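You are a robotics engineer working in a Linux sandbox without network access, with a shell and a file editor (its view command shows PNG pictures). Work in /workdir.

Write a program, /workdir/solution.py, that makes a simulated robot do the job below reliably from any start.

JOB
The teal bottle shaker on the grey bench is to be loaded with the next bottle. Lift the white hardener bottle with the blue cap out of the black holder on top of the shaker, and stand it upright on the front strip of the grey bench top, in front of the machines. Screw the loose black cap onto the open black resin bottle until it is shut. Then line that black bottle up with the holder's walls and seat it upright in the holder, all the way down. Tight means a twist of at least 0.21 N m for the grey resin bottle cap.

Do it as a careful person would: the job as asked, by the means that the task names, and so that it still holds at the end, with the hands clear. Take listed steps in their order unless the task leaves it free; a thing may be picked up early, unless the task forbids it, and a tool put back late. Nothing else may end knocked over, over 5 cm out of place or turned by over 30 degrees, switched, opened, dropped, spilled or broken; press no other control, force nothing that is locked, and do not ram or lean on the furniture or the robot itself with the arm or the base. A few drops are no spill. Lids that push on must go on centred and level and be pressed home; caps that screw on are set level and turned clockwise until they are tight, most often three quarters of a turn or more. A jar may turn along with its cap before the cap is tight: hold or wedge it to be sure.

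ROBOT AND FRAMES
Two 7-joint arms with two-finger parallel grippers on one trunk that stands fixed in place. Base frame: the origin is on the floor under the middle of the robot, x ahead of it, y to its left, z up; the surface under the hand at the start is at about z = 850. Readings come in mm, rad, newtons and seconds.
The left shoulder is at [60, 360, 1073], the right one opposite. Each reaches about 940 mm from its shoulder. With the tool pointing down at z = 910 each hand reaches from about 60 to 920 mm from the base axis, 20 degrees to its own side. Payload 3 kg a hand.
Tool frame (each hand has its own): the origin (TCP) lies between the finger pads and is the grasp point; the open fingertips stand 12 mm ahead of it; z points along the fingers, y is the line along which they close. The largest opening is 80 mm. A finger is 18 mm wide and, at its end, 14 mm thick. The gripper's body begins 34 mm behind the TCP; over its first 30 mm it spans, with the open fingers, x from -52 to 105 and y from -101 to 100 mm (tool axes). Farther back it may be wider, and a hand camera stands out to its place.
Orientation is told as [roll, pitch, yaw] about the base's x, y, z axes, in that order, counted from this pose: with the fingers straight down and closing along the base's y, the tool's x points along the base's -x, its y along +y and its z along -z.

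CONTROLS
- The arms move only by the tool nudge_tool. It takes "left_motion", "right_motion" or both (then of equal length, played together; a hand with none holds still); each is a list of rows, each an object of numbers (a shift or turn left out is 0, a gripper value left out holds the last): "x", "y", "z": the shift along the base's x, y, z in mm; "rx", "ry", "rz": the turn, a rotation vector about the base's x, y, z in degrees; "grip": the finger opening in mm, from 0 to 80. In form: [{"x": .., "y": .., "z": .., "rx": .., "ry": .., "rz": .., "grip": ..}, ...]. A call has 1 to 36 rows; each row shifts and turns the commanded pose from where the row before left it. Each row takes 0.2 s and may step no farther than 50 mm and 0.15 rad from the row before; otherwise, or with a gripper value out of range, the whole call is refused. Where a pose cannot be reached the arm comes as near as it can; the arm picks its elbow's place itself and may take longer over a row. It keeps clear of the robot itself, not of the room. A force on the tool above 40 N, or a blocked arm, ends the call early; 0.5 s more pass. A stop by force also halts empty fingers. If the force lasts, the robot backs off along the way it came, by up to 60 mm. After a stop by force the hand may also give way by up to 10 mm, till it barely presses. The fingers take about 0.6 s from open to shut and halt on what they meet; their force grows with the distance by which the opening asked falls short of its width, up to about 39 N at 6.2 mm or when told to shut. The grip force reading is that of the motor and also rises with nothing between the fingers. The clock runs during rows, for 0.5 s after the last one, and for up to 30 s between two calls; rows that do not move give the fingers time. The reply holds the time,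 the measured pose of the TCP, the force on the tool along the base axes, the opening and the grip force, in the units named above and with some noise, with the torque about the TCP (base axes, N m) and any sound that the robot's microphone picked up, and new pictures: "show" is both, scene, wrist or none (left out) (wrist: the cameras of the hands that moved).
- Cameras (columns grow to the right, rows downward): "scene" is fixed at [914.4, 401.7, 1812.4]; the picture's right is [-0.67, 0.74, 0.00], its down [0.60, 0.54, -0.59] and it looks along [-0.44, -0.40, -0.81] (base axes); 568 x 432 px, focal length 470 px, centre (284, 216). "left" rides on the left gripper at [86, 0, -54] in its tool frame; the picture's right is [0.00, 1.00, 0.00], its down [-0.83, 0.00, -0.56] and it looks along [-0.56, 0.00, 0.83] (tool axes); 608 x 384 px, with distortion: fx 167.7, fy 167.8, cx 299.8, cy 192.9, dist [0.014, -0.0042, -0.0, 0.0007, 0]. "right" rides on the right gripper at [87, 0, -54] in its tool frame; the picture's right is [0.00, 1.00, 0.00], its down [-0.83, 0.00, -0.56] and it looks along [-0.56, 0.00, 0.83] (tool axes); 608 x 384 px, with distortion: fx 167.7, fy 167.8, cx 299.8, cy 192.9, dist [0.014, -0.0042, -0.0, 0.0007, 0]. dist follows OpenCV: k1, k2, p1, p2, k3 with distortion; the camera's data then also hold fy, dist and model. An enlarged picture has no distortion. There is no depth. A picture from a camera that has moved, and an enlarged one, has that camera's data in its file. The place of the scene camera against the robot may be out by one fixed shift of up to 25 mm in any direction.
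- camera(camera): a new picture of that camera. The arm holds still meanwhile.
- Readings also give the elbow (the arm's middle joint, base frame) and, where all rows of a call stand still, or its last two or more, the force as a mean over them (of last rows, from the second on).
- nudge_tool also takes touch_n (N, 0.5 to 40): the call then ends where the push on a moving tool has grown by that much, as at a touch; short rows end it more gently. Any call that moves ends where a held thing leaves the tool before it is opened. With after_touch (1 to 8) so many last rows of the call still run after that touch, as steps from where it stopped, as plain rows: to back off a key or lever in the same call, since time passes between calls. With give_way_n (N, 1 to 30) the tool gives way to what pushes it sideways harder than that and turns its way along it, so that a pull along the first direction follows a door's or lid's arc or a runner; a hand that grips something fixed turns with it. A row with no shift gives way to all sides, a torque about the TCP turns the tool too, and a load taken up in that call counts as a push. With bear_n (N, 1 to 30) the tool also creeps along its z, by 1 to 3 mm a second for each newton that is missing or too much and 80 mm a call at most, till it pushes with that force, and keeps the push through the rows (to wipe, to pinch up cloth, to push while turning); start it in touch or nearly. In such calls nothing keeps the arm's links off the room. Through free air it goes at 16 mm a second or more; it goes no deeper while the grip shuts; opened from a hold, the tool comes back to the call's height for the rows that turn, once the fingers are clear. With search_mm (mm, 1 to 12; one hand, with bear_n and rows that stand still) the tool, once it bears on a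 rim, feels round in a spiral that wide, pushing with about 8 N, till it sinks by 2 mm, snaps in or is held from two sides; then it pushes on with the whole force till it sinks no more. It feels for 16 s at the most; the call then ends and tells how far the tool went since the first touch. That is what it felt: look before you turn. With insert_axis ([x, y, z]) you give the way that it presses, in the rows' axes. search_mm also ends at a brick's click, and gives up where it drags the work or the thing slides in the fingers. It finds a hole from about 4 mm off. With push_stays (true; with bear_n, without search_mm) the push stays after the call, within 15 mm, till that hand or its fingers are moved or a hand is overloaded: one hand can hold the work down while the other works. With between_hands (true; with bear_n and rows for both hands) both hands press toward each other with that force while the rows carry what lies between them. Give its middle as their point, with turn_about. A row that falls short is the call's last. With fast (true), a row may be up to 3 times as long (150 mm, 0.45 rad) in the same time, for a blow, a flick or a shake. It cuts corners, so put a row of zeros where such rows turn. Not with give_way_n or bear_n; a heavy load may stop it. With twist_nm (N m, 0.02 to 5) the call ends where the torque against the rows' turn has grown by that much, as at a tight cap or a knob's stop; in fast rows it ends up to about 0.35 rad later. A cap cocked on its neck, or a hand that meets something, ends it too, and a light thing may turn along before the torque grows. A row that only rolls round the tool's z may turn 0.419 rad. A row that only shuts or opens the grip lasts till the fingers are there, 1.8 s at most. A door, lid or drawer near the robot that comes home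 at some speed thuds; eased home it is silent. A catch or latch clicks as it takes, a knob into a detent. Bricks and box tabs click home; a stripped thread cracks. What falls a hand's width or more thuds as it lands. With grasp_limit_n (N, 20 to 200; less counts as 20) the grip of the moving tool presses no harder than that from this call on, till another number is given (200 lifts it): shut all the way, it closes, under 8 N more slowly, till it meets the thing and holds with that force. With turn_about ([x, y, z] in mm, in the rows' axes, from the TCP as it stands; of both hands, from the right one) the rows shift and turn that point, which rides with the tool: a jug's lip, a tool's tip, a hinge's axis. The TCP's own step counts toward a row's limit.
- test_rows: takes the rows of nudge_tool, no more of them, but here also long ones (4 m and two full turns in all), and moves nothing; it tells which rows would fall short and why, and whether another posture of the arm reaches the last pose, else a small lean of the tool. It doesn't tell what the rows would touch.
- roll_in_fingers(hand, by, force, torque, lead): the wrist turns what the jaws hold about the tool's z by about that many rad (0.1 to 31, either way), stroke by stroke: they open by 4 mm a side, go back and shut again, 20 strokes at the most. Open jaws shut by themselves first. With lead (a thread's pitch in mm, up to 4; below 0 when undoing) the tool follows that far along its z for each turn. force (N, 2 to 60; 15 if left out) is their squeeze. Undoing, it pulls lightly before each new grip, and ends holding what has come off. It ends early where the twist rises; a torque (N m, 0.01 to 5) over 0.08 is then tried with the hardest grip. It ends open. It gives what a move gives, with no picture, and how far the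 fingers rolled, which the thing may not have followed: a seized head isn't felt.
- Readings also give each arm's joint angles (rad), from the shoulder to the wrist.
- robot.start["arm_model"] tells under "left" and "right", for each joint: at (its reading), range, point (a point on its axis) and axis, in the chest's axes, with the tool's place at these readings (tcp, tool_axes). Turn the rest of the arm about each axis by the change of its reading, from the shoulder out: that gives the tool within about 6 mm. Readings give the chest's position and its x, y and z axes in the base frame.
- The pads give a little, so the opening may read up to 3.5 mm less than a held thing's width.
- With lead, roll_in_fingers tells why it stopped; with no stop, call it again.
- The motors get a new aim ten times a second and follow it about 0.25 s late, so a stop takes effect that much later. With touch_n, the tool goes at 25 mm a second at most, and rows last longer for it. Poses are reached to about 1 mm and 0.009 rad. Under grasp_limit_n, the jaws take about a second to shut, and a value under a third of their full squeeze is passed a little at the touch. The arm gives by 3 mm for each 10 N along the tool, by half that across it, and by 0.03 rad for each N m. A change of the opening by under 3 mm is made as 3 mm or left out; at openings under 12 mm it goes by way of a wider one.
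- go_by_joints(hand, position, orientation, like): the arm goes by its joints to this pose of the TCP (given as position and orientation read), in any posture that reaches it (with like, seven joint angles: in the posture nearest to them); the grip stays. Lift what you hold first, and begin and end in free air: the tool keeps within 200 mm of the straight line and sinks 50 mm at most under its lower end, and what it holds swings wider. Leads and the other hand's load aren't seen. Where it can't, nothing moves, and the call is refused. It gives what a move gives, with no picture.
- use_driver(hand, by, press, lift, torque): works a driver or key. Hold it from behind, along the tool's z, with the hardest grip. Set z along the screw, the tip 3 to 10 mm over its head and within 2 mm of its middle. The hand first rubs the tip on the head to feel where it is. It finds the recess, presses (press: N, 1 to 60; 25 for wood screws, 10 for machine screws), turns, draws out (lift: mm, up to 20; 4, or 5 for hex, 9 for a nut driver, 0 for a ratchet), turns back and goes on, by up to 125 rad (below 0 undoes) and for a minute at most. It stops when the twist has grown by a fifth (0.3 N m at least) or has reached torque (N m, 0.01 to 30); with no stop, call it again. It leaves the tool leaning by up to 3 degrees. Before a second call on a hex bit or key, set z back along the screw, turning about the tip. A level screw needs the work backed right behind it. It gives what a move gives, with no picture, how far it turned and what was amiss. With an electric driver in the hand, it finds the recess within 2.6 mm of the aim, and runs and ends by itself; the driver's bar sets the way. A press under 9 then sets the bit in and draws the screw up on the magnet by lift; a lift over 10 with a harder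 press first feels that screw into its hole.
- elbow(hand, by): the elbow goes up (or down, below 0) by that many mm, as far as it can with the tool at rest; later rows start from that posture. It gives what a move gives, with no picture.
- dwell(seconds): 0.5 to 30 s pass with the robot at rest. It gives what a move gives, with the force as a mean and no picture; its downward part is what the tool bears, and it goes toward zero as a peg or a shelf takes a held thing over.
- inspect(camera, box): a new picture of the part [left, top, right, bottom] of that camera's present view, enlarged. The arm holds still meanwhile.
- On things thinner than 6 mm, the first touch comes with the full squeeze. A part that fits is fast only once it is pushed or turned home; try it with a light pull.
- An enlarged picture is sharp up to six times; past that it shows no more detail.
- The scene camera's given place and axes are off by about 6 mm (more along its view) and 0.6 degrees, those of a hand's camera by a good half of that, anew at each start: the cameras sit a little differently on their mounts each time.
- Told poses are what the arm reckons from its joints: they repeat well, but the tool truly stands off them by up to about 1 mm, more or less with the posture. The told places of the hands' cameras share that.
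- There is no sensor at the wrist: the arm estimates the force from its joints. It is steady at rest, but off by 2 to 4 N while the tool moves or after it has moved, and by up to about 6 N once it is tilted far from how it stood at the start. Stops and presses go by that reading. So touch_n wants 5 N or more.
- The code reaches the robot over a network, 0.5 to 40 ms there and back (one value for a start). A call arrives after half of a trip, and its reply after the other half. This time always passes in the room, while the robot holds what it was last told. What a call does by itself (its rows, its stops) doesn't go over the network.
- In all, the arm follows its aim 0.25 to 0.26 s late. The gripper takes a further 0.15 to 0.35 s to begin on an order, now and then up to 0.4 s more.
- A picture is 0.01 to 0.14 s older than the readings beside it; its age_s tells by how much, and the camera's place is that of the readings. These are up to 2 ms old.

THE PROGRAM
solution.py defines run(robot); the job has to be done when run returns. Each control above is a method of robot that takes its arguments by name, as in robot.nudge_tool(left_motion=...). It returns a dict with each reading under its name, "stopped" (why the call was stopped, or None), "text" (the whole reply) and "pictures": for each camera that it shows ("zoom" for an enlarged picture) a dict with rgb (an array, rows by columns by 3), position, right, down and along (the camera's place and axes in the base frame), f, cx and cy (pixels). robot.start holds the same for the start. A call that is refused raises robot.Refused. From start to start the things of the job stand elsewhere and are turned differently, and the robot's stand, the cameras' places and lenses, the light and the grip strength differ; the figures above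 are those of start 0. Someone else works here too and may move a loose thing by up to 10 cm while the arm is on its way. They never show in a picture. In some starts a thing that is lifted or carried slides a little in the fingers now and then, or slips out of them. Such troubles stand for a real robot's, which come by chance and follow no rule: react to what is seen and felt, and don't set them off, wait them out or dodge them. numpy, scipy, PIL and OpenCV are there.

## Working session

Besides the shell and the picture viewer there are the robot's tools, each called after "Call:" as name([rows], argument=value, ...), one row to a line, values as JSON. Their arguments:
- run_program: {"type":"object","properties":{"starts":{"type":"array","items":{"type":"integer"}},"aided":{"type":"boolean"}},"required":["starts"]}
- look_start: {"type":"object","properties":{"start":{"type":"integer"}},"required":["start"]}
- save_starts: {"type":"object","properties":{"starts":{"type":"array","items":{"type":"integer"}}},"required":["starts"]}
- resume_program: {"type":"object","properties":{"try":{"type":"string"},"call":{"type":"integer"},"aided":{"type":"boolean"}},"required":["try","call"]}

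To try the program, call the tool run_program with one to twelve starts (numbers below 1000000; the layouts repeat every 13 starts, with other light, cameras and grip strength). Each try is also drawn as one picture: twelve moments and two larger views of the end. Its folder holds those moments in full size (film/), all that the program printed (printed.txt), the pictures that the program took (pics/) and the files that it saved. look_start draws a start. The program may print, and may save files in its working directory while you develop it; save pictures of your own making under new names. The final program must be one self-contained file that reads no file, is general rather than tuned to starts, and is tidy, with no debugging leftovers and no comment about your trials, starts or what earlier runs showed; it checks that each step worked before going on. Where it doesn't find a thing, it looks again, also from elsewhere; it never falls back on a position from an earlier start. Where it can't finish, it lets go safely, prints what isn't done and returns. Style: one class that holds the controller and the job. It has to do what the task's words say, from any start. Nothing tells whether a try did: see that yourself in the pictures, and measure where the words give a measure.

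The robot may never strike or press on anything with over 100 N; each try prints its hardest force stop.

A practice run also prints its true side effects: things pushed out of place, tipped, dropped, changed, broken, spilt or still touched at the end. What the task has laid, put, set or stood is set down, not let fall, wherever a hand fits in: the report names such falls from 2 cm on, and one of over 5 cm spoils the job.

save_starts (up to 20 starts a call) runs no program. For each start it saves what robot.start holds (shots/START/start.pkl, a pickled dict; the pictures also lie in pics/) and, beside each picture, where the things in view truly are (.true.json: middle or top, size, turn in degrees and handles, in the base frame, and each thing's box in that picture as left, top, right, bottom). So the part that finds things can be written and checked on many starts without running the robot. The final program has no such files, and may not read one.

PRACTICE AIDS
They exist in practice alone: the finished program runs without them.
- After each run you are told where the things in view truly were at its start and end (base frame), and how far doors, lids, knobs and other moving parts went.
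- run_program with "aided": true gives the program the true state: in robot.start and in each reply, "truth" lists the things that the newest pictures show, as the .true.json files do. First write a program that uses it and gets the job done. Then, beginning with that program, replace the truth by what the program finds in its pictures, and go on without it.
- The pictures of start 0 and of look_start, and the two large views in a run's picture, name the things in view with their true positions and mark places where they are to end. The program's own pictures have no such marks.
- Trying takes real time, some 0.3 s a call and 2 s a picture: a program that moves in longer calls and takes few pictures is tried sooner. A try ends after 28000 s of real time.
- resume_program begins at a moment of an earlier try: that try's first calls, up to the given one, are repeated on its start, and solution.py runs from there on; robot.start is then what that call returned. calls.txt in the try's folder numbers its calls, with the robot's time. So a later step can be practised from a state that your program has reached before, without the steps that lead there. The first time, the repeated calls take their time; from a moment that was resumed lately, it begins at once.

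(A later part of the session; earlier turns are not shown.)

Call:
run_program(starts=[500,501,502,503,504,505,506,507,508,509,510,511], aided=false)

```text
start 500: the program ran to its end; ended at 260 s after 164 calls; force stops 0; side effects: none; picture: runs/039_start500/film.png
truly, at the start (base frame, mm): hardener bottle middle [840.0, -190.0, 1020.0], turned 90.0 degrees; resin bench front edge top [610.0, 360.0, 850.0], turned -90.0 degrees; grey resin bottle middle [640.0, -98.0, 934.0], turned 62.0 degrees; grey resin bottle cap middle [600.0, -250.0, 860.0], turned 90.0 degrees; hardener bottle cap middle [840.0, -190.0, 1087.0], turned 90.0 degrees; sooty hot end middle [620.0, 150.0, 873.0], turned -90.0 degrees; bottle shaker mix button middle [745.0, -175.0, 898.0], slid to -0.0 (shut 0.0, open 3.0); curing chamber door middle [762.0, 466.0, 1044.0], turned to 0.0 degrees (shut 0.0, open 110.0); sooty hot end middle [620.0, 80.0, 873.0], turned -90.0 degrees; bottle shaker power switch middle [745.0, -135.0, 902.0], turned to -7.0 degrees (shut -7.0, open 7.0); ultrasonic cleaner lid middle [854.0, 130.0, 1005.0], turned to -0.0 degrees (shut 0.0, open 95.0); ultrasonic cleaner power switch middle [773.0, 200.0, 902.0], turned to -7.0 degrees (shut -7.0, open 7.0); ultrasonic cleaner clean button middle [774.0, 155.0, 898.0], slid to -0.0 (shut 0.0, open 3.0); stirring stick middle [746.0, -460.0, 920.0], turned 90.0 degrees; washed resin castle middle [610.0, 410.0, 882.0], turned -90.0 degrees; bottle shaker holder middle [840.0, -190.0, 960.0], slid to -0.0 (shut -8.0, open 8.0)
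truly, at the end (base frame, mm): hardener bottle middle [610.0, 236.0, 924.0], turned 125.0 degrees; resin bench front edge top [610.0, 360.0, 850.0], turned -90.0 degrees; grey resin bottle middle [840.0, -190.0, 1030.0], turned 89.0 degrees; bottle shaker holder well top [840.0, -190.0, 946.0], turned -90.0 degrees; hardener bottle cap middle [610.0, 236.0, 991.0], turned 125.0 degrees; sooty hot end middle [620.0, 150.0, 873.0], turned -90.0 degrees; sooty hot end middle [620.0, 80.0, 873.0], turned -90.0 degrees; ultrasonic cleaner lid middle [854.0, 130.0, 1005.0], turned to -0.0 degrees (shut 0.0, open 95.0); ultrasonic cleaner clean button middle [774.0, 155.0, 898.0], slid to -0.0 (shut 0.0, open 3.0); ultrasonic cleaner power switch middle [773.0, 200.0, 902.0], turned to -7.0 degrees (shut -7.0, open 7.0)
truly, parts that move: bottle shaker mix button slides from 0 (shut) to 3 (open) mm: -0 at the start, -0 to -0 on the way, -0 at the end; curing chamber door turns from 0 (shut) to 110 (open) degrees: 0 at the start, 0 to 0 on the way, 0 at the end; bottle shaker power switch turns from -7 (shut) to 7 (open) degrees: -7 at the start, -7 to -7 on the way, -7 at the end; ultrasonic cleaner lid turns from 0 (shut) to 95 (open) degrees: -0 at the start, -0 to -0 on the way, -0 at the end; ultrasonic cleaner power switch turns from -7 (shut) to 7 (open) degrees: -7 at the start, -7 to -7 on the way, -7 at the end; ultrasonic cleaner clean button slides from 0 (shut) to 3 (open) mm: -0 at the start, -0 to -0 on the way, -0 at the end; bottle shaker holder slides from -8 (shut) to 8 (open) mm: -0 at the start, -0 to 0.5 on the way, 0.5 at the end; vacuum pot power switch turns from -7 (shut) to 7 (open) degrees: -7 at the start, -7 to -7 on the way, -7 at the end
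The shaker is loaded.

start 501: the program ran to its end; ended at 244 s after 160 calls; force stops 0; side effects: none; picture: runs/039_start501/film.png
truly, at the start (base frame, mm): hardener bottle middle [740.0, -190.0, 1020.0], turned 90.0 degrees; resin bench front edge top [510.0, 360.0, 850.0], turned -90.0 degrees; grey resin bottle middle [533.0, -105.0, 934.0], turned -131.0 degrees; ultrasonic cleaner lid middle [754.0, 130.0, 1005.0], turned to -0.0 degrees (shut 0.0, open 95.0); sooty hot end middle [520.0, 150.0, 873.0], turned -90.0 degrees; sooty hot end middle [520.0, 80.0, 873.0], turned -90.0 degrees; hardener bottle cap middle [740.0, -190.0, 1087.0], turned 90.0 degrees; ultrasonic cleaner power switch middle [673.0, 200.0, 902.0], turned to -7.0 degrees (shut -7.0, open 7.0); ultrasonic cleaner clean button middle [674.0, 155.0, 898.0], slid to -0.0 (shut 0.0, open 3.0); grey resin bottle cap middle [500.0, -250.0, 860.0], turned 90.0 degrees; curing chamber door middle [662.0, 466.0, 1044.0], turned to 0.0 degrees (shut 0.0, open 110.0); stirring stick middle [646.0, -460.0, 920.0], turned 90.0 degrees; mixing cup middle [520.0, -530.0, 893.0], turned -110.0 degrees; washed resin castle middle [510.0, 410.0, 882.0], turned -90.0 degrees; stirrer pot middle [630.0, -460.0, 890.0], turned 90.0 degrees; bottle shaker mix button middle [645.0, -175.0, 898.0], slid to -0.0 (shut 0.0, open 3.0)
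truly, at the end (base frame, mm): hardener bottle middle [512.0, 240.0, 924.0], turned 129.0 degrees; resin bench front edge top [510.0, 360.0, 850.0], turned -90.0 degrees; grey resin bottle middle [740.0, -189.0, 1030.0], turned -90.0 degrees; hardener bottle cap middle [512.0, 240.0, 991.0], turned 129.0 degrees; sooty hot end middle [520.0, 150.0, 873.0], turned -90.0 degrees; ultrasonic cleaner lid middle [754.0, 130.0, 1005.0], turned to -0.0 degrees (shut 0.0, open 95.0); sooty hot end middle [520.0, 80.0, 873.0], turned -90.0 degrees; ultrasonic cleaner power switch middle [673.0, 200.0, 902.0], turned to -7.0 degrees (shut -7.0, open 7.0); ultrasonic cleaner clean button middle [674.0, 155.0, 898.0], slid to -0.0 (shut 0.0, open 3.0); curing chamber door middle [662.0, 466.0, 1044.0], turned to 0.0 degrees (shut 0.0, open 110.0); washed resin rabbit middle [514.0, 510.0, 882.0], turned -90.0 degrees; washed resin castle middle [510.0, 410.0, 882.0], turned -90.0 degrees
truly, parts that move: ultrasonic cleaner lid turns from 0 (shut) to 95 (open) degrees: -0 at the start, -0 to -0 on the way, -0 at the end; ultrasonic cleaner power switch turns from -7 (shut) to 7 (open) degrees: -7 at the start, -7 to -7 on the way, -7 at the end; ultrasonic cleaner clean button slides from 0 (shut) to 3 (open) mm: -0 at the start, -0 to -0 on the way, -0 at the end; curing chamber door turns from 0 (shut) to 110 (open) degrees: 0 at the start, 0 to 0 on the way, 0 at the end; bottle shaker mix button slides from 0 (shut) to 3 (open) mm: -0 at the start, -0 to -0 on the way, -0 at the end; bottle shaker holder slides from -8 (shut) to 8 (open) mm: -0 at the start, -0.1 to -0 on the way, -0.1 at the end; bottle shaker power switch turns from -7 (shut) to 7 (open) degrees: -7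 at the start, -7 to -7 on the way, -7 at the end; vacuum pot power switch turns from -7 (shut) to 7 (open) degrees: -7 at the start, -7 to -7 on the way, -7 at the end
The shaker is loaded.

start 502: the program ran to its end; ended at 255 s after 165 calls; force stops 0; side effects: none; picture: runs/039_start502/film.png
truly, at the start (base frame, mm): hardener bottle middle [740.0, -190.0, 1020.0], turned 90.0 degrees; resin bench front edge top [510.0, 360.0, 850.0], turned -90.0 degrees; grey resin bottle middle [532.0, -93.0, 934.0], turned 99.0 degrees; hardener bottle cap middle [740.0, -190.0, 1087.0], turned 90.0 degrees; bottle shaker mix button middle [645.0, -175.0, 898.0], slid to -0.0 (shut 0.0, open 3.0); bottle shaker holder middle [740.0, -190.0, 960.0], slid to -0.0 (shut -8.0, open 8.0); grey resin bottle cap middle [500.0, -250.0, 860.0], turned 90.0 degrees; bottle shaker power switch middle [645.0, -135.0, 902.0], turned to -7.0 degrees (shut -7.0, open 7.0); bottle shaker plug middle [690.0, -345.0, 882.0], turned 90.0 degrees; stirring stick middle [646.0, -460.0, 920.0], turned 90.0 degrees; bottle shaker middle [740.0, -190.0, 892.0], turned -90.0 degrees; stirrer pot middle [630.0, -460.0, 890.0], turned 90.0 degrees; ultrasonic cleaner lid middle [754.0, 130.0, 1005.0], turned to -0.0 degrees (shut 0.0, open 95.0); mixing cup middle [520.0, -530.0, 893.0], turned -110.0 degrees; bottle shaker cord middle [781.0, -315.0, 865.0]; sooty hot end middle [520.0, 80.0, 873.0], turned -90.0 degrees
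truly, at the end (base frame, mm): hardener bottle middle [509.0, 235.0, 924.0], turned 129.0 degrees; resin bench front edge top [510.0, 360.0, 850.0], turned -90.0 degrees; grey resin bottle middle [740.0, -190.0, 1030.0], turned 91.0 degrees; hardener bottle cap middle [509.0, 235.0, 991.0], turned 129.0 degrees; sooty hot end middle [520.0, 150.0, 873.0], turned -90.0 degrees; ultrasonic cleaner lid middle [754.0, 130.0, 1005.0], turned to -0.0 degrees (shut 0.0, open 95.0); sooty hot end middle [520.0, 80.0, 873.0], turned -90.0 degrees; ultrasonic cleaner power switch middle [673.0, 200.0, 902.0], turned to -7.0 degrees (shut -7.0, open 7.0); ultrasonic cleaner clean button middle [674.0, 155.0, 898.0], slid to -0.0 (shut 0.0, open 3.0); curing chamber door middle [662.0, 466.0, 1044.0], turned to 0.0 degrees (shut 0.0, open 110.0); washed resin rabbit middle [514.0, 510.0, 882.0], turned -90.0 degrees; washed resin castle middle [510.0, 410.0, 882.0], turned -90.0 degrees
truly, parts that move: bottle shaker mix button slides from 0 (shut) to 3 (open) mm: -0 at the start, -0 to -0 on the way, -0 at the end; bottle shaker holder slides from -8 (shut) to 8 (open) mm: -0 at the start, -0.1 to -0 on the way, -0.1 at the end; bottle shaker power switch turns from -7 (shut) to 7 (open) degrees: -7 at the start, -7 to -7 on the way, -7 at the end; ultrasonic cleaner lid turns from 0 (shut) to 95 (open) degrees: -0 at the start, -0 to -0 on the way, -0 at the end; curing chamber door turns from 0 (shut) to 110 (open) degrees: 0 at the start, 0 to 0 on the way, 0 at the end; ultrasonic cleaner clean button slides from 0 (shut) to 3 (open) mm: -0 at the start, -0 to -0 on the way, -0 at the end; ultrasonic cleaner power switch turns from -7 (shut) to 7 (open) degrees: -7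 at the start, -7 to -7 on the way, -7 at the end; vacuum pot power switch turns from -7 (shut) to 7 (open) degrees: -7 at the start, -7 to -7 on the way, -7 at the end
The shaker is loaded.

start 503: the program ran to its end; ended at 245 s after 160 calls; force stops 0; side effects: none; picture: runs/039_start503/film.png
truly, at the start (base frame, mm): hardener bottle middle [740.0, -190.0, 1020.0], turned 90.0 degrees; resin bench front edge top [510.0, 360.0, 850.0], turned -90.0 degrees; grey resin bottle middle [514.0, -119.0, 934.0], turned 30.0 degrees; bottle shaker holder well top [740.0, -190.0, 946.0], turned -90.0 degrees; ultrasonic cleaner lid middle [754.0, 130.0, 1005.0], turned to -0.0 degrees (shut 0.0, open 95.0); curing chamber door middle [662.0, 466.0, 1044.0], turned to 0.0 degrees (shut 0.0, open 110.0); ultrasonic cleaner power switch middle [674.0, 200.0, 902.0], turned to -7.0 degrees (shut -7.0, open 7.0); hardener bottle cap middle [740.0, -190.0, 1087.0], turned 90.0 degrees; ultrasonic cleaner clean button middle [674.0, 155.0, 898.0], slid to -0.0 (shut 0.0, open 3.0); sooty hot end middle [520.0, 150.0, 873.0], turned -90.0 degrees; grey resin bottle cap middle [500.0, -250.0, 860.0], turned 90.0 degrees; curing chamber cure button middle [655.0, 462.0, 896.0], slid to -0.0 (shut 0.0, open 3.0); bottle shaker holder middle [740.0, -190.0, 960.0], slid to -0.0 (shut -8.0, open 8.0); bottle shaker mix button middle [645.0, -175.0, 898.0], slid to -0.0 (shut 0.0, open 3.0); sooty hot end middle [520.0, 80.0, 873.0], turned -90.0 degrees; bottle shaker power switch middle [645.0, -135.0, 902.0], turned to -7.0 degrees (shut -7.0, open 7.0)
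truly, at the end (base frame, mm): hardener bottle middle [511.0, 239.0, 924.0], turned 129.0 degrees; resin bench front edge top [510.0, 360.0, 850.0], turned -90.0 degrees; grey resin bottle middle [739.0, -190.0, 1030.0], turned 0.0 degrees; bottle shaker holder well top [740.0, -190.0, 946.0], turned -90.0 degrees; hardener bottle cap middle [511.0, 239.0, 991.0], turned 129.0 degrees; sooty hot end middle [520.0, 150.0, 873.0], turned -90.0 degrees; ultrasonic cleaner lid middle [754.0, 130.0, 1005.0], turned to -0.0 degrees (shut 0.0, open 95.0); sooty hot end middle [520.0, 80.0, 873.0], turned -90.0 degrees; ultrasonic cleaner power switch middle [674.0, 200.0, 902.0], turned to -7.0 degrees (shut -7.0, open 7.0); ultrasonic cleaner clean button middle [674.0, 155.0, 898.0], slid to -0.0 (shut 0.0, open 3.0); curing chamber door middle [662.0, 466.0, 1044.0], turned to 0.0 degrees (shut 0.0, open 110.0); washed resin rabbit middle [514.0, 510.0, 882.0], turned -90.0 degrees; washed resin castle middle [510.0, 410.0, 882.0], turned -90.0 degrees
truly, parts that move: ultrasonic cleaner lid turns from 0 (shut) to 95 (open) degrees: -0 at the start, -0 to -0 on the way, -0 at the end; curing chamber door turns from 0 (shut) to 110 (open) degrees: 0 at the start, 0 to 0 on the way, 0 at the end; ultrasonic cleaner power switch turns from -7 (shut) to 7 (open) degrees: -7 at the start, -7 to -7 on the way, -7 at the end; ultrasonic cleaner clean button slides from 0 (shut) to 3 (open) mm: -0 at the start, -0 to -0 on the way, -0 at the end; curing chamber cure button slides from 0 (shut) to 3 (open) mm: -0 at the start, -0 to -0 on the way, -0 at the end; bottle shaker holder slides from -8 (shut) to 8 (open) mm: -0 at the start, -0 to 0.3 on the way, 0.3 at the end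; bottle shaker mix button slides from 0 (shut) to 3 (open) mm: -0 at the start, -0 to -0 on the way, -0 at the end; bottle shaker power switch turns from -7 (shut) to 7 (open) degrees: -7 at the start, -7 to -7 on the way, -7 at the end
The shaker is loaded.

start 504: the program ran to its end; ended at 246 s after 160 calls; force stops 0; side effects: none; picture: runs/039_start504/film.png
truly, at the start (base frame, mm): hardener bottle middle [840.0, -190.0, 1020.0], turned 90.0 degrees; resin bench front edge top [610.0, 360.0, 850.0], turned -90.0 degrees; grey resin bottle middle [616.0, -84.0, 934.0], turned 171.0 degrees; sooty hot end middle [620.0, 150.0, 873.0], turned -90.0 degrees; sooty hot end middle [620.0, 80.0, 873.0], turned -90.0 degrees; hardener bottle cap middle [840.0, -190.0, 1087.0], turned 90.0 degrees; ultrasonic cleaner lid middle [854.0, 130.0, 1005.0], turned to -0.0 degrees (shut 0.0, open 95.0); ultrasonic cleaner clean button middle [774.0, 155.0, 898.0], slid to -0.0 (shut 0.0, open 3.0); ultrasonic cleaner power switch middle [774.0, 200.0, 902.0], turned to -7.0 degrees (shut -7.0, open 7.0); grey resin bottle cap middle [600.0, -250.0, 860.0], turned 90.0 degrees; stirring stick middle [746.0, -460.0, 920.0], turned 90.0 degrees; bottle shaker mix button middle [745.0, -175.0, 898.0], slid to -0.0 (shut 0.0, open 3.0); bottle shaker holder middle [840.0, -190.0, 960.0], slid to -0.0 (shut -8.0, open 8.0); mixing cup middle [620.0, -530.0, 893.0], turned -110.0 degrees; bottle shaker power switch middle [745.0, -135.0, 902.0], turned to -7.0 degrees (shut -7.0, open 7.0); bottle shaker plug middle [790.0, -345.0, 882.0], turned 90.0 degrees
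truly, at the end (base frame, mm): hardener bottle middle [611.0, 238.0, 924.0], turned 125.0 degrees; resin bench front edge top [610.0, 360.0, 850.0], turned -90.0 degrees; grey resin bottle middle [840.0, -188.0, 1030.0], turned 180.0 degrees; bottle shaker holder well top [840.0, -190.0, 946.0], turned -90.0 degrees; hardener bottle cap middle [611.0, 238.0, 991.0], turned 125.0 degrees; sooty hot end middle [620.0, 150.0, 873.0], turned -90.0 degrees; sooty hot end middle [620.0, 80.0, 873.0], turned -90.0 degrees; ultrasonic cleaner lid middle [854.0, 130.0, 1005.0], turned to -0.0 degrees (shut 0.0, open 95.0); ultrasonic cleaner clean button middle [774.0, 155.0, 898.0], slid to -0.0 (shut 0.0, open 3.0); ultrasonic cleaner power switch middle [774.0, 200.0, 902.0], turned to -7.0 degrees (shut -7.0, open 7.0)
truly, parts that move: ultrasonic cleaner lid turns from 0 (shut) to 95 (open) degrees: -0 at the start, -0 to -0 on the way, -0 at the end; ultrasonic cleaner clean button slides from 0 (shut) to 3 (open) mm: -0 at the start, -0 to -0 on the way, -0 at the end; ultrasonic cleaner power switch turns from -7 (shut) to 7 (open) degrees: -7 at the start, -7 to -7 on the way, -7 at the end; bottle shaker mix button slides from 0 (shut) to 3 (open) mm: -0 at the start, -0 to -0 on the way, -0 at the end; bottle shaker holder slides from -8 (shut) to 8 (open) mm: -0 at the start, -0 to 0.2 on the way, 0.2 at the end; bottle shaker power switch turns from -7 (shut) to 7 (open) degrees: -7 at the start, -7 to -7 on the way, -7 at the end; vacuum pot power switch turns from -7 (shut) to 7 (open) degrees: -7 at the start, -7 to -7 on the way, -7 at the end; curing chamber door turns from 0 (shut) to 110 (open) degrees: 0 at the start, 0 to 0 on the way, 0 at the end
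The shaker is loaded.

start 505: the program ran to its end; ended at 254 s after 164 calls; force stops 0; side effects: none; picture: runs/039_start505/film.png
truly, at the start (base frame, mm): hardener bottle middle [835.0, -236.0, 1020.0], turned 173.0 degrees; resin bench front edge top [610.0, 310.0, 850.0], turned -90.0 degrees; grey resin bottle middle [608.0, -156.0, 934.0], turned -88.0 degrees; bottle shaker holder well top [840.0, -240.0, 946.0], turned -90.0 degrees; grey resin bottle cap middle [600.0, -300.0, 860.0], turned 90.0 degrees; hardener bottle cap middle [835.0, -236.0, 1087.0], turned 173.0 degrees; sooty hot end middle [620.0, 100.0, 873.0], turned -90.0 degrees; bottle shaker mix button middle [745.0, -225.0, 898.0], slid to -0.0 (shut 0.0, open 3.0); sooty hot end middle [620.0, 30.0, 873.0], turned -90.0 degrees; ultrasonic cleaner lid middle [854.0, 80.0, 1005.0], turned to -0.0 degrees (shut 0.0, open 95.0); bottle shaker power switch middle [745.0, -185.0, 902.0], turned to -7.0 degrees (shut -7.0, open 7.0)
truly, at the end (base frame, mm): hardener bottle middle [610.0, 187.0, 924.0], turned -152.0 degrees; resin bench front edge top [610.0, 310.0, 850.0], turned -90.0 degrees; grey resin bottle middle [841.0, -240.0, 1030.0], turned -90.0 degrees; bottle shaker holder well top [840.0, -240.0, 946.0], turned -90.0 degrees; hardener bottle cap middle [610.0, 187.0, 991.0], turned -152.0 degrees; sooty hot end middle [620.0, 100.0, 873.0], turned -90.0 degrees; sooty hot end middle [620.0, 30.0, 873.0], turned -90.0 degrees; ultrasonic cleaner lid middle [854.0, 80.0, 1005.0], turned to -0.0 degrees (shut 0.0, open 95.0); ultrasonic cleaner power switch middle [774.0, 150.0, 902.0], turned to -7.0 degrees (shut -7.0, open 7.0); ultrasonic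 cleaner clean button middle [774.0, 105.0, 898.0], slid to -0.0 (shut 0.0, open 3.0); curing chamber door middle [762.0, 416.0, 1044.0], turned to 0.0 degrees (shut 0.0, open 110.0)
truly, parts that move: bottle shaker mix button slides from 0 (shut) to 3 (open) mm: -0 at the start, -0 to -0 on the way, -0 at the end; ultrasonic cleaner lid turns from 0 (shut) to 95 (open) degrees: -0 at the start, -0 to -0 on the way, -0 at the end; bottle shaker power switch turns from -7 (shut) to 7 (open) degrees: -7 at the start, -7 to -7 on the way, -7 at the end; bottle shaker holder slides from -8 (shut) to 8 (open) mm: -0 at the start, -0 to -0 on the way, -0 at the end; ultrasonic cleaner clean button slides from 0 (shut) to 3 (open) mm: -0 at the start, -0 to -0 on the way, -0 at the end; ultrasonic cleaner power switch turns from -7 (shut) to 7 (open) degrees: -7 at the start, -7 to -7 on the way, -7 at the end; curing chamber door turns from 0 (shut) to 110 (open) degrees: 0 at the start, 0 to 0 on the way, 0 at the end; curing chamber cure button slides from 0 (shut) to 3 (open) mm: -0 at the start, -0 to -0 on the way, -0 at the end
The shaker is loaded.

start 506: the program ran to its end; ended at 247 s after 160 calls; force stops 0; side effects: none; picture: runs/039_start506/film.png
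truly, at the start (base frame, mm): hardener bottle middle [790.0, -140.0, 1020.0], turned 90.0 degrees; resin bench front edge top [560.0, 410.0, 850.0], turned -90.0 degrees; grey resin bottle middle [562.0, -35.0, 934.0], turned 48.0 degrees; hardener bottle cap middle [790.0, -140.0, 1087.0], turned 90.0 degrees; ultrasonic cleaner lid middle [804.0, 180.0, 1005.0], turned to -0.0 degrees (shut 0.0, open 95.0); curing chamber door middle [712.0, 516.0, 1044.0], turned to 0.0 degrees (shut 0.0, open 110.0); ultrasonic cleaner power switch middle [724.0, 250.0, 902.0], turned to -7.0 degrees (shut -7.0, open 7.0); stirring stick middle [696.0, -410.0, 920.0], turned 90.0 degrees; ultrasonic cleaner clean button middle [724.0, 205.0, 898.0], slid to -0.0 (shut 0.0, open 3.0); sooty hot end middle [570.0, 200.0, 873.0], turned -90.0 degrees; sooty hot end middle [570.0, 130.0, 873.0], turned -90.0 degrees; stirrer pot middle [680.0, -410.0, 890.0], turned 90.0 degrees; mixing cup middle [570.0, -480.0, 893.0], turned -110.0 degrees; bottle shaker plug middle [740.0, -295.0, 882.0], turned 90.0 degrees; grey resin bottle cap middle [550.0, -200.0, 860.0], turned 90.0 degrees; bottle shaker holder middle [790.0, -140.0, 960.0], slid to -0.0 (shut -8.0, open 8.0)
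truly, at the end (base frame, mm): hardener bottle middle [560.0, 289.0, 924.0], turned 125.0 degrees; resin bench front edge top [560.0, 410.0, 850.0], turned -90.0 degrees; grey resin bottle middle [790.0, -140.0, 1030.0], turned 89.0 degrees; bottle shaker holder well top [790.0, -140.0, 946.0], turned -90.0 degrees; hardener bottle cap middle [560.0, 289.0, 991.0], turned 125.0 degrees; sooty hot end middle [570.0, 130.0, 873.0], turned -90.0 degrees; sooty hot end middle [570.0, 200.0, 873.0], turned -90.0 degrees; ultrasonic cleaner lid middle [804.0, 180.0, 1005.0], turned to -0.0 degrees (shut 0.0, open 95.0); ultrasonic cleaner clean button middle [724.0, 205.0, 898.0], slid to -0.0 (shut 0.0, open 3.0); ultrasonic cleaner power switch middle [724.0, 250.0, 902.0], turned to -7.0 degrees (shut -7.0, open 7.0); washed resin rabbit middle [564.0, 560.0, 882.0], turned -90.0 degrees
truly, parts that move: ultrasonic cleaner lid turns from 0 (shut) to 95 (open) degrees: -0 at the start, -0 to -0 on the way, -0 at the end; curing chamber door turns from 0 (shut) to 110 (open) degrees: 0 at the start, 0 to 0 on the way, 0 at the end; ultrasonic cleaner power switch turns from -7 (shut) to 7 (open) degrees: -7 at the start, -7 to -7 on the way, -7 at the end; ultrasonic cleaner clean button slides from 0 (shut) to 3 (open) mm: -0 at the start, -0 to -0 on the way, -0 at the end; bottle shaker holder slides from -8 (shut) to 8 (open) mm: -0 at the start, -0 to -0 on the way, 0 at the end; bottle shaker mix button slides from 0 (shut) to 3 (open) mm: -0 at the start, -0 to -0 on the way, -0 at the end; vacuum pot power switch turns from -7 (shut) to 7 (open) degrees: -7 at the start, -7 to -7 on the way, -7 at the end; vacuum pot lid turns from 0 (shut) to 100 (open) degrees: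 -0 at the start, -0 to -0 on the way, -0 at the end
The shaker is loaded.

start 507: the program ran to its end; ended at 193 s after 162 calls; force stops 0; side effects: epoxy b tipped; epoxy b was dropped, not set down; epoxy b/cap was dropped, not set down; picture: runs/039_start507/film.png
truly, at the start (base frame, mm): hardener bottle middle [789.0, -198.0, 1020.0], turned -97.0 degrees; resin bench front edge top [560.0, 360.0, 850.0], turned -90.0 degrees; grey resin bottle middle [589.0, -120.0, 934.0], turned 54.0 degrees; grey resin bottle cap middle [550.0, -250.0, 860.0], turned 90.0 degrees; hardener bottle cap middle [789.0, -198.0, 1087.0], turned -97.0 degrees; bottle shaker mix button middle [695.0, -175.0, 898.0], slid to -0.0 (shut 0.0, open 3.0); bottle shaker power switch middle [695.0, -135.0, 902.0], turned to -7.0 degrees (shut -7.0, open 7.0); mixing cup middle [570.0, -530.0, 893.0], turned -110.0 degrees; stirring stick middle [696.0, -460.0, 920.0], turned 90.0 degrees; sooty hot end middle [570.0, 80.0, 873.0], turned -90.0 degrees; sooty hot end middle [570.0, 150.0, 873.0], turned -90.0 degrees; bottle shaker plug middle [740.0, -345.0, 882.0], turned 90.0 degrees; bottle shaker holder middle [790.0, -190.0, 960.0], slid to -0.0 (shut -8.0, open 8.0); stirrer pot middle [680.0, -460.0, 890.0], turned 90.0 degrees; ultrasonic cleaner lid middle [804.0, 130.0, 1005.0], turned to -0.0 degrees (shut 0.0, open 95.0); ultrasonic cleaner clean button middle [724.0, 155.0, 898.0], slid to -0.0 (shut 0.0, open 3.0)
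truly, at the end (base frame, mm): hardener bottle middle [700.0, 9.0, 882.0], turned 33.0 degrees; resin bench front edge top [560.0, 360.0, 850.0], turned -90.0 degrees; grey resin bottle middle [589.0, -120.0, 934.0], turned 54.0 degrees; bottle shaker holder well top [790.0, -190.0, 946.0], turned -90.0 degrees; ultrasonic cleaner lid middle [804.0, 130.0, 1005.0], turned to -0.0 degrees (shut 0.0, open 95.0); bottle shaker holder middle [790.0, -190.0, 960.0], slid to 0.7 (shut -8.0, open 8.0); bottle shaker power switch middle [695.0, -135.0, 902.0], turned to -7.0 degrees (shut -7.0, open 7.0); bottle shaker mix button middle [695.0, -175.0, 898.0], slid to -0.0 (shut 0.0, open 3.0); hardener bottle cap middle [663.0, 65.0, 882.0], turned 33.0 degrees; bottle shaker middle [790.0, -190.0, 892.0], turned -90.0 degrees; sooty hot end middle [570.0, 80.0, 873.0], turned -90.0 degrees; ultrasonic cleaner clean button middle [724.0, 155.0, 898.0], slid to -0.0 (shut 0.0, open 3.0); grey resin bottle cap middle [550.0, -250.0, 860.0], turned 90.0 degrees; ultrasonic cleaner power switch middle [723.0, 200.0, 902.0], turned to -7.0 degrees (shut -7.0, open 7.0); sooty hot end middle [570.0, 150.0, 873.0], turned -90.0 degrees; washed resin rabbit middle [564.0, 510.0, 882.0], turned -90.0 degrees
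truly, parts that move: bottle shaker mix button slides from 0 (shut) to 3 (open) mm: -0 at the start, -0 to -0 on the way, -0 at the end; bottle shaker power switch turns from -7 (shut) to 7 (open) degrees: -7 at the start, -7 to -7 on the way, -7 at the end; bottle shaker holder slides from -8 (shut) to 8 (open) mm: -0 at the start, -0 to 0.7 on the way, 0.7 at the end; ultrasonic cleaner lid turns from 0 (shut) to 95 (open) degrees: -0 at the start, -0 to -0 on the way, -0 at the end; ultrasonic cleaner clean button slides from 0 (shut) to 3 (open) mm: -0 at the start, -0 to -0 on the way, -0 at the end; ultrasonic cleaner power switch turns from -7 (shut) to 7 (open) degrees: -7 at the start, -7 to -7 on the way, -7 at the end; vacuum pot power switch turns from -7 (shut) to 7 (open) degrees: -7 at the start, -7 to -7 on the way, -7 at the end
Could not stand the hardener on the front strip: the hardener slipped out of the fingers
Could not stand the hardener on the front strip: the hardener is not to be found
Could not stand the hardener on the front strip: the hardener is not to be found
Could not stand the hardener on the front strip: the hardener is not to be found
Could not stand the hardener on the front strip: the hardener is not to be found
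Could not stand the hardener on the front strip: the hardener is not to be found
Could not stand the hardener on the front strip: the hardener is not to be found
Could not stand the hardener on the front strip: the hardener is not to be found
Not done: stand the hardener on the front strip; screw the cap onto the resin bottle; seat the resin bottle in the holder; see that the hardener still stands on the strip

start 508: the program ran to its end; ended at 347 s after 222 calls; force stops 0; side effects: none; picture: runs/039_start508/film.png
truly, at the start (base frame, mm): hardener bottle middle [840.0, -190.0, 1020.0], turned 90.0 degrees; resin bench front edge top [610.0, 360.0, 850.0], turned -90.0 degrees; grey resin bottle middle [631.0, -104.0, 934.0], turned 169.0 degrees; grey resin bottle cap middle [600.0, -250.0, 860.0], turned 90.0 degrees; hardener bottle cap middle [840.0, -190.0, 1087.0], turned 90.0 degrees; stirring stick middle [746.0, -460.0, 920.0], turned 90.0 degrees; mixing cup middle [620.0, -530.0, 893.0], turned -110.0 degrees; ultrasonic cleaner lid middle [854.0, 130.0, 1005.0], turned to -0.0 degrees (shut 0.0, open 95.0); stirrer pot middle [730.0, -460.0, 890.0], turned 90.0 degrees; bottle shaker plug middle [790.0, -345.0, 882.0], turned 90.0 degrees; bottle shaker mix button middle [745.0, -175.0, 898.0], slid to -0.0 (shut 0.0, open 3.0); sooty hot end middle [620.0, 150.0, 873.0], turned -90.0 degrees; sooty hot end middle [620.0, 80.0, 873.0], turned -90.0 degrees; ultrasonic cleaner power switch middle [774.0, 200.0, 902.0], turned to -7.0 degrees (shut -7.0, open 7.0); ultrasonic cleaner clean button middle [774.0, 155.0, 898.0], slid to -0.0 (shut 0.0, open 3.0); bottle shaker power switch middle [745.0, -135.0, 902.0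], turned to -7.0 degrees (shut -7.0, open 7.0)
truly, at the end (base frame, mm): hardener bottle middle [610.0, 236.0, 924.0], turned 125.0 degrees; resin bench front edge top [610.0, 360.0, 850.0], turned -90.0 degrees; grey resin bottle middle [839.0, -190.0, 1030.0], turned -180.0 degrees; bottle shaker holder well top [840.0, -190.0, 946.0], turned -90.0 degrees; hardener bottle cap middle [610.0, 236.0, 991.0], turned 125.0 degrees; sooty hot end middle [620.0, 150.0, 873.0], turned -90.0 degrees; sooty hot end middle [620.0, 80.0, 873.0], turned -90.0 degrees; ultrasonic cleaner lid middle [854.0, 130.0, 1005.0], turned to -0.0 degrees (shut 0.0, open 95.0); ultrasonic cleaner clean button middle [774.0, 155.0, 898.0], slid to -0.0 (shut 0.0, open 3.0); ultrasonic cleaner power switch middle [774.0, 200.0, 902.0], turned to -7.0 degrees (shut -7.0, open 7.0)
truly, parts that move: ultrasonic cleaner lid turns from 0 (shut) to 95 (open) degrees: -0 at the start, -0 to -0 on the way, -0 at the end; bottle shaker mix button slides from 0 (shut) to 3 (open) mm: -0 at the start, -0 to -0 on the way, -0 at the end; ultrasonic cleaner power switch turns from -7 (shut) to 7 (open) degrees: -7 at the start, -7 to -7 on the way, -7 at the end; ultrasonic cleaner clean button slides from 0 (shut) to 3 (open) mm: -0 at the start, -0 to -0 on the way, -0 at the end; bottle shaker power switch turns from -7 (shut) to 7 (open) degrees: -7 at the start, -7 to -7 on the way, -7 at the end; bottle shaker holder slides from -8 (shut) to 8 (open) mm: -0 at the start, -0 to 0.5 on the way, 0.5 at the end; vacuum pot power switch turns from -7 (shut) to 7 (open) degrees: -7 at the start, -7 to -7 on the way, -7 at the end; curing chamber door turns from 0 (shut) to 110 (open) degrees: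 0 at the start, 0 to 0 on the way, 0 at the end
Could not stand the hardener on the front strip: the hardener slipped out of the fingers
Could not screw the cap onto the resin bottle: the black cap slipped out of the fingers
The shaker is loaded.

start 509: the program ran to its end; ended at 244 s after 160 calls; force stops 0; side effects: none; picture: runs/039_start509/film.png
truly, at the start (base frame, mm): hardener bottle middle [790.0, -190.0, 1020.0], turned 90.0 degrees; resin bench front edge top [560.0, 360.0, 850.0], turned -90.0 degrees; grey resin bottle middle [565.0, -104.0, 934.0], turned -26.0 degrees; hardener bottle cap middle [790.0, -190.0, 1087.0], turned 90.0 degrees; stirring stick middle [696.0, -460.0, 920.0], turned 90.0 degrees; ultrasonic cleaner lid middle [804.0, 130.0, 1005.0], turned to -0.0 degrees (shut 0.0, open 95.0); sooty hot end middle [570.0, 150.0, 873.0], turned -90.0 degrees; sooty hot end middle [570.0, 80.0, 873.0], turned -90.0 degrees; ultrasonic cleaner power switch middle [724.0, 200.0, 902.0], turned to -7.0 degrees (shut -7.0, open 7.0); ultrasonic cleaner clean button middle [724.0, 155.0, 898.0], slid to -0.0 (shut 0.0, open 3.0); bottle shaker holder middle [790.0, -190.0, 960.0], slid to -0.0 (shut -8.0, open 8.0); bottle shaker plug middle [740.0, -345.0, 882.0], turned 90.0 degrees; stirrer pot middle [680.0, -460.0, 890.0], turned 90.0 degrees; curing chamber door middle [712.0, 466.0, 1044.0], turned to 0.0 degrees (shut 0.0, open 110.0); grey resin bottle cap middle [550.0, -250.0, 860.0], turned 90.0 degrees; bottle shaker mix button middle [695.0, -175.0, 898.0], slid to -0.0 (shut 0.0, open 3.0)
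truly, at the end (base frame, mm): hardener bottle middle [561.0, 236.0, 924.0], turned 126.0 degrees; resin bench front edge top [560.0, 360.0, 850.0], turned -90.0 degrees; grey resin bottle middle [792.0, -190.0, 1030.0], turned 3.0 degrees; hardener bottle cap middle [561.0, 236.0, 991.0], turned 126.0 degrees; sooty hot end middle [570.0, 150.0, 873.0], turned -90.0 degrees; sooty hot end middle [570.0, 80.0, 873.0], turned -90.0 degrees; ultrasonic cleaner lid middle [804.0, 130.0, 1005.0], turned to -0.0 degrees (shut 0.0, open 95.0); ultrasonic cleaner clean button middle [724.0, 155.0, 898.0], slid to -0.0 (shut 0.0, open 3.0); ultrasonic cleaner power switch middle [724.0, 200.0, 902.0], turned to -7.0 degrees (shut -7.0, open 7.0); curing chamber door middle [712.0, 466.0, 1044.0], turned to 0.0 degrees (shut 0.0, open 110.0); washed resin rabbit middle [564.0, 510.0, 882.0], turned -90.0 degrees
truly, parts that move: ultrasonic cleaner lid turns from 0 (shut) to 95 (open) degrees: -0 at the start, -0 to -0 on the way, -0 at the end; ultrasonic cleaner power switch turns from -7 (shut) to 7 (open) degrees: -7 at the start, -7 to -7 on the way, -7 at the end; ultrasonic cleaner clean button slides from 0 (shut) to 3 (open) mm: -0 at the start, -0 to -0 on the way, -0 at the end; bottle shaker holder slides from -8 (shut) to 8 (open) mm: -0 at the start, -0 to -0 on the way, -0 at the end; curing chamber door turns from 0 (shut) to 110 (open) degrees: 0 at the start, 0 to 0 on the way, 0 at the end; bottle shaker mix button slides from 0 (shut) to 3 (open) mm: -0 at the start, -0 to -0 on the way, -0 at the end; vacuum pot power switch turns from -7 (shut) to 7 (open) degrees: -7 at the start, -7 to -7 on the way, -7 at the end; bottle shaker power switch turns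 from -7 (shut) to 7 (open) degrees: -7 at the start, -7 to -7 on the way, -7 at the end
The shaker is loaded.

start 510: the program ran to its end; ended at 250 s after 164 calls; force stops 0; side effects: none; picture: runs/039_start510/film.png
truly, at the start (base frame, mm): hardener bottle middle [740.0, -190.0, 1020.0], turned 90.0 degrees; resin bench front edge top [510.0, 360.0, 850.0], turned -90.0 degrees; grey resin bottle middle [517.0, -115.0, 934.0], turned 100.0 degrees; bottle shaker holder well top [740.0, -190.0, 946.0], turned -90.0 degrees; ultrasonic cleaner lid middle [754.0, 130.0, 1005.0], turned to -0.0 degrees (shut 0.0, open 95.0); hardener bottle cap middle [740.0, -190.0, 1087.0], turned 90.0 degrees; ultrasonic cleaner power switch middle [674.0, 200.0, 902.0], turned to -7.0 degrees (shut -7.0, open 7.0); ultrasonic cleaner clean button middle [674.0, 155.0, 898.0], slid to -0.0 (shut 0.0, open 3.0); curing chamber door middle [662.0, 466.0, 1044.0], turned to 0.0 degrees (shut 0.0, open 110.0); sooty hot end middle [520.0, 150.0, 873.0], turned -90.0 degrees; bottle shaker holder middle [740.0, -190.0, 960.0], slid to -0.0 (shut -8.0, open 8.0); sooty hot end middle [520.0, 80.0, 873.0], turned -90.0 degrees; bottle shaker mix button middle [645.0, -175.0, 898.0], slid to -0.0 (shut 0.0, open 3.0); bottle shaker power switch middle [645.0, -135.0, 902.0], turned to -7.0 degrees (shut -7.0, open 7.0); grey resin bottle cap middle [500.0, -250.0, 860.0], turned 90.0 degrees; bottle shaker plug middle [690.0, -345.0, 882.0], turned 90.0 degrees
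truly, at the end (base frame, mm): hardener bottle middle [511.0, 237.0, 924.0], turned 129.0 degrees; resin bench front edge top [510.0, 360.0, 850.0], turned -90.0 degrees; grey resin bottle middle [740.0, -191.0, 1030.0], turned 90.0 degrees; bottle shaker holder well top [740.0, -190.0, 946.0], turned -90.0 degrees; hardener bottle cap middle [511.0, 237.0, 991.0], turned 129.0 degrees; sooty hot end middle [520.0, 150.0, 873.0], turned -90.0 degrees; ultrasonic cleaner lid middle [754.0, 130.0, 1005.0], turned to -0.0 degrees (shut 0.0, open 95.0); sooty hot end middle [520.0, 80.0, 873.0], turned -90.0 degrees; ultrasonic cleaner power switch middle [674.0, 200.0, 902.0], turned to -7.0 degrees (shut -7.0, open 7.0); ultrasonic cleaner clean button middle [674.0, 155.0, 898.0], slid to -0.0 (shut 0.0, open 3.0); curing chamber door middle [662.0, 466.0, 1044.0], turned to 0.0 degrees (shut 0.0, open 110.0); washed resin rabbit middle [514.0, 510.0, 882.0], turned -90.0 degrees; washed resin castle middle [510.0, 410.0, 882.0], turned -90.0 degrees
truly, parts that move: ultrasonic cleaner lid turns from 0 (shut) to 95 (open) degrees: -0 at the start, -0 to -0 on the way, -0 at the end; ultrasonic cleaner power switch turns from -7 (shut) to 7 (open) degrees: -7 at the start, -7 to -7 on the way, -7 at the end; ultrasonic cleaner clean button slides from 0 (shut) to 3 (open) mm: -0 at the start, -0 to -0 on the way, -0 at the end; curing chamber door turns from 0 (shut) to 110 (open) degrees: 0 at the start, 0 to 0 on the way, 0 at the end; bottle shaker holder slides from -8 (shut) to 8 (open) mm: -0 at the start, -0 to 0.1 on the way, 0.1 at the end; bottle shaker mix button slides from 0 (shut) to 3 (open) mm: -0 at the start, -0 to -0 on the way, -0 at the end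; bottle shaker power switch turns from -7 (shut) to 7 (open) degrees: -7 at the start, -7 to -7 on the way, -7 at the end; vacuum pot power switch turns from -7 (shut) to 7 (open) degrees: -7 at the start, -7 to -7 on the way, -7 at the end
The shaker is loaded.

start 511: the program ran to its end; ended at 413 s after 252 calls; force stops 0; side effects: sooty hot end tipped; sooty hot end was pushed out of place; picture: runs/039_start511/film.png
truly, at the start (base frame, mm): hardener bottle middle [790.0, -190.0, 1020.0], turned 90.0 degrees; resin bench front edge top [560.0, 360.0, 850.0], turned -90.0 degrees; grey resin bottle middle [564.0, -86.0, 934.0], turned -156.0 degrees; bottle shaker holder well top [790.0, -190.0, 946.0], turned -90.0 degrees; ultrasonic cleaner lid middle [804.0, 130.0, 1005.0], turned to -0.0 degrees (shut 0.0, open 95.0); curing chamber door middle [712.0, 466.0, 1044.0], turned to 0.0 degrees (shut 0.0, open 110.0); ultrasonic cleaner power switch middle [724.0, 200.0, 902.0], turned to -7.0 degrees (shut -7.0, open 7.0); ultrasonic cleaner clean button middle [724.0, 155.0, 898.0], slid to -0.0 (shut 0.0, open 3.0); sooty hot end middle [570.0, 150.0, 873.0], turned -90.0 degrees; grey resin bottle cap middle [550.0, -250.0, 860.0], turned 90.0 degrees; sooty hot end middle [570.0, 80.0, 873.0], turned -90.0 degrees; hardener bottle cap middle [790.0, -190.0, 1087.0], turned 90.0 degrees; washed resin castle middle [560.0, 410.0, 882.0], turned -90.0 degrees; curing chamber cure button middle [705.0, 462.0, 896.0], slid to -0.0 (shut 0.0, open 3.0); bottle shaker mix button middle [695.0, -175.0, 898.0], slid to -0.0 (shut 0.0, open 3.0); bottle shaker power switch middle [695.0, -135.0, 902.0], turned to -7.0 degrees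 (shut -7.0, open 7.0)
truly, at the end (base frame, mm): hardener bottle middle [562.0, 237.0, 924.0], turned 127.0 degrees; resin bench front edge top [560.0, 360.0, 850.0], turned -90.0 degrees; grey resin bottle middle [788.0, -191.0, 1030.0], turned 90.0 degrees; bottle shaker holder well top [790.0, -190.0, 946.0], turned -90.0 degrees; hardener bottle cap middle [562.0, 237.0, 991.0], turned 127.0 degrees; sooty hot end middle [570.0, 150.0, 873.0], turned -90.0 degrees; ultrasonic cleaner lid middle [804.0, 130.0, 1005.0], turned to -0.0 degrees (shut 0.0, open 95.0); ultrasonic cleaner clean button middle [724.0, 155.0, 898.0], slid to -0.0 (shut 0.0, open 3.0); ultrasonic cleaner power switch middle [724.0, 200.0, 902.0], turned to -7.0 degrees (shut -7.0, open 7.0); curing chamber door middle [712.0, 466.0, 1044.0], turned to 0.0 degrees (shut 0.0, open 110.0); washed resin rabbit middle [564.0, 510.0, 882.0], turned -90.0 degrees
truly, parts that move: ultrasonic cleaner lid turns from 0 (shut) to 95 (open) degrees: -0 at the start, -0 to -0 on the way, -0 at the end; curing chamber door turns from 0 (shut) to 110 (open) degrees: 0 at the start, 0 to 0 on the way, 0 at the end; ultrasonic cleaner power switch turns from -7 (shut) to 7 (open) degrees: -7 at the start, -7 to -7 on the way, -7 at the end; ultrasonic cleaner clean button slides from 0 (shut) to 3 (open) mm: -0 at the start, -0 to -0 on the way, -0 at the end; curing chamber cure button slides from 0 (shut) to 3 (open) mm: -0 at the start, -0 to -0 on the way, -0 at the end; bottle shaker mix button slides from 0 (shut) to 3 (open) mm: -0 at the start, -0 to -0 on the way, -0 at the end; bottle shaker power switch turns from -7 (shut) to 7 (open) degrees: -7 at the start, -7 to -7 on the way, -7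 at the end; bottle shaker holder slides from -8 (shut) to 8 (open) mm: -0 at the start, -0 to 0.1 on the way, 0.1 at the end
Could not seat the resin bottle in the holder: the resin bottle slipped out of the fingers
The shaker is loaded.
```

```bash
cd /workdir; sed -n '48,62p' runs/039_start507/calls.txt | tr '\n' ';'; echo; sed -n '138,215p' runs/039_start511/calls.txt | awk '{printf "%s %s %s; ",$1,$2,substr($4,1,3)}'; ls runs/039_start511/film runs/039_start511/pics | tr '\n' ' ' | cut -c1-2500
```

```text
48 46.4 s nudge_tool;49 46.4 s camera;50 46.4 s inspect;51 49.0 s nudge_tool;52 50.5 s nudge_tool;53 51.8 s nudge_tool;54 53.3 s nudge_tool;55 55.0 s nudge_tool;56 56.9 s nudge_tool;57 58.9 s dwell;58 61.6 s nudge_tool;59 62.5 s nudge_tool;60 62.5 s camera;61 65.0 s nudge_tool;62 66.0 s nudge_tool;
138 212.5 nud; 139 218.8 nud; 140 218.9 cam; 141 218.9 ins; 142 221.6 nud; 143 223.5 nud; 144 224.8 nud; 145 226.6 nud; 146 228.6 nud; 147 230.6 dwe; 148 231.9 nud; 149 232.8 nud; 150 232.9 cam; 151 234.5 ins; 152 237.0 nud; 153 237.9 nud; 154 239.3 nud; 155 240.2 nud; 156 252.6 nud; 157 254.7 nud; 158 256.8 nud; 159 260.5 nud; 160 261.8 nud; 161 264.2 nud; 162 265.1 nud; 163 271.2 nud; 164 272.7 nud; 165 274.2 nud; 166 277.1 nud; 167 281.4 nud; 168 282.4 nud; 169 282.4 cam; 170 282.5 ins; 171 282.6 ins; 172 284.1 ins; 173 284.3 ins; 174 284.5 ins; 175 285.5 nud; 176 285.6 cam; 177 285.9 ins; 178 286.1 ins; 179 287.7 ins; 180 287.9 ins; 181 288.1 ins; 182 291.4 nud; 183 292.3 nud; 184 292.4 cam; 185 292.6 ins; 186 292.9 ins; 187 293.0 ins; 188 294.9 ins; 189 295.0 ins; 190 295.3 ins; 191 300.3 nud; 192 301.3 nud; 193 301.3 cam; 194 301.5 ins; 195 301.8 ins; 196 301.9 ins; 197 303.1 ins; 198 307.6 nud; 199 308.5 nud; 200 313.0 nud; 201 313.9 nud; 202 326.4 nud; 203 328.1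 nud; 204 330.2 nud; 205 331.1 nud; 206 335.7 nud; 207 338.2 nud; 208 341.7 nud; 209 345.4 nud; 210 346.9 nud; 211 348.4 nud; 212 351.4 nud; 213 354.9 nud; 214 355.8 nud; 215 360.1 nud; runs/039_start511/film: 00_0s.png 01_17s.png 02_42s.png 03_59s.png 04_80s.png 05_108s.png 06_135s.png 07_195s.png 08_231s.png 09_286s.png 10_365s.png 11_413s.png  runs/039_start511/pics: 000_left.json 000_left.png 000_right.json 000_right.png 000_scene.json 000_scene.png 003_right.json 003_right.png 004_zoom.json 004_zoom.png 005_right.json 005_right.png 007_zoom.json 007_zoom.png 011_right.json 011_right.png 012_zoom.json 012_zoom.png 013_right.json 013_right.png 014_zoom.json 014_zoom.png 019_right.json 019_right.png 020_zoom.json 020_zoom.png 021_right.json 021_right.png 022_zoom.json 022_zoom.png 027_right.json 027_right.png 028_zoom.json 028_zoom.png 029_right.json 029_right.png 030_zoom.json 030_zoom.png 035_right.json 035_right.png 036_zoom.json 036_zoom.png 037_right.json 037_right.png 038_zoom.json 038_zoom.png 042_right.json 042_right.png 043_zoom.json 043_zoom.png 047_right.json 047_right.png 051_right.json 051_right.png 052_zoom.json 052_zoom.png 057_right.json 057_right.png 058_zoom.json 058_zoom.png 067_right.json 067_right.png 068_zoom.json 068_zoom.png 074_right.json 074_right.png 075_zoom.json 075_zoom.png 081_right.json 081_right.png 082_zoom.json 082_zoom.png 085_right.json 085_right.png 086_zoom.json 086_zoom.png 091_right.json 091_right.png 092_zoom.json 092_zoom.png 101_right.json 101_right.png 102_zoom.json 102_zoom.png 105_right.json 105_right.png 106_zoom.json 106_zoom.png 109_right.json 109_right.png 110_zoom.json 110_zoom.png 112_right.json 112_right.png 113_zoom.json 113_zoom.png 119_right.json 119_right.png 120_zoom.json 120_zoom.png 121_right.json 121_right.png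 122_zoom.json 122_zoom.png 149_right.json 149_right.png 150_zoom.json 150_zoom.png 154_right.json 154_right.png 155_zoom.json 155_zoom.png 159_right.json 159_right.png 160_zoom.json 160_zoom.png 166_right.json 166_right.png 167_zoom.json 167_zoom.png 177_right.json 177_right.png 178_zoom.json 178_zoom.png 198_right.json 198_right.png 199_zoom.json 199_zoom.png 200_zoom.json 200_zoom.png 201_zoom.json 201_zoom.png 202_zoom.json 202_zoom.png 203_zoom.json 203_zoom.png 206_right.json 206_right.png 207_zoom.json 207_zoom.png 208_zoom.json 208_zoom.png 209_zoom.json 209_zoom.png 210_zoom.json 210_zoom.png 211_zoom.json 211_zoom.png 214_right.json 214_right.png 215_zoom.json 215_zoom.png 216_zoom.json 216_zoom.png 217_zoom.json 217_zoom.png 218_zoom.json 218_zoom.png 219_zoom.json 219_zoom.png 220_zoom.json 220_zoom.png 224_right.json 224_right.png 225_zoom.json 225_zoom.png 
```

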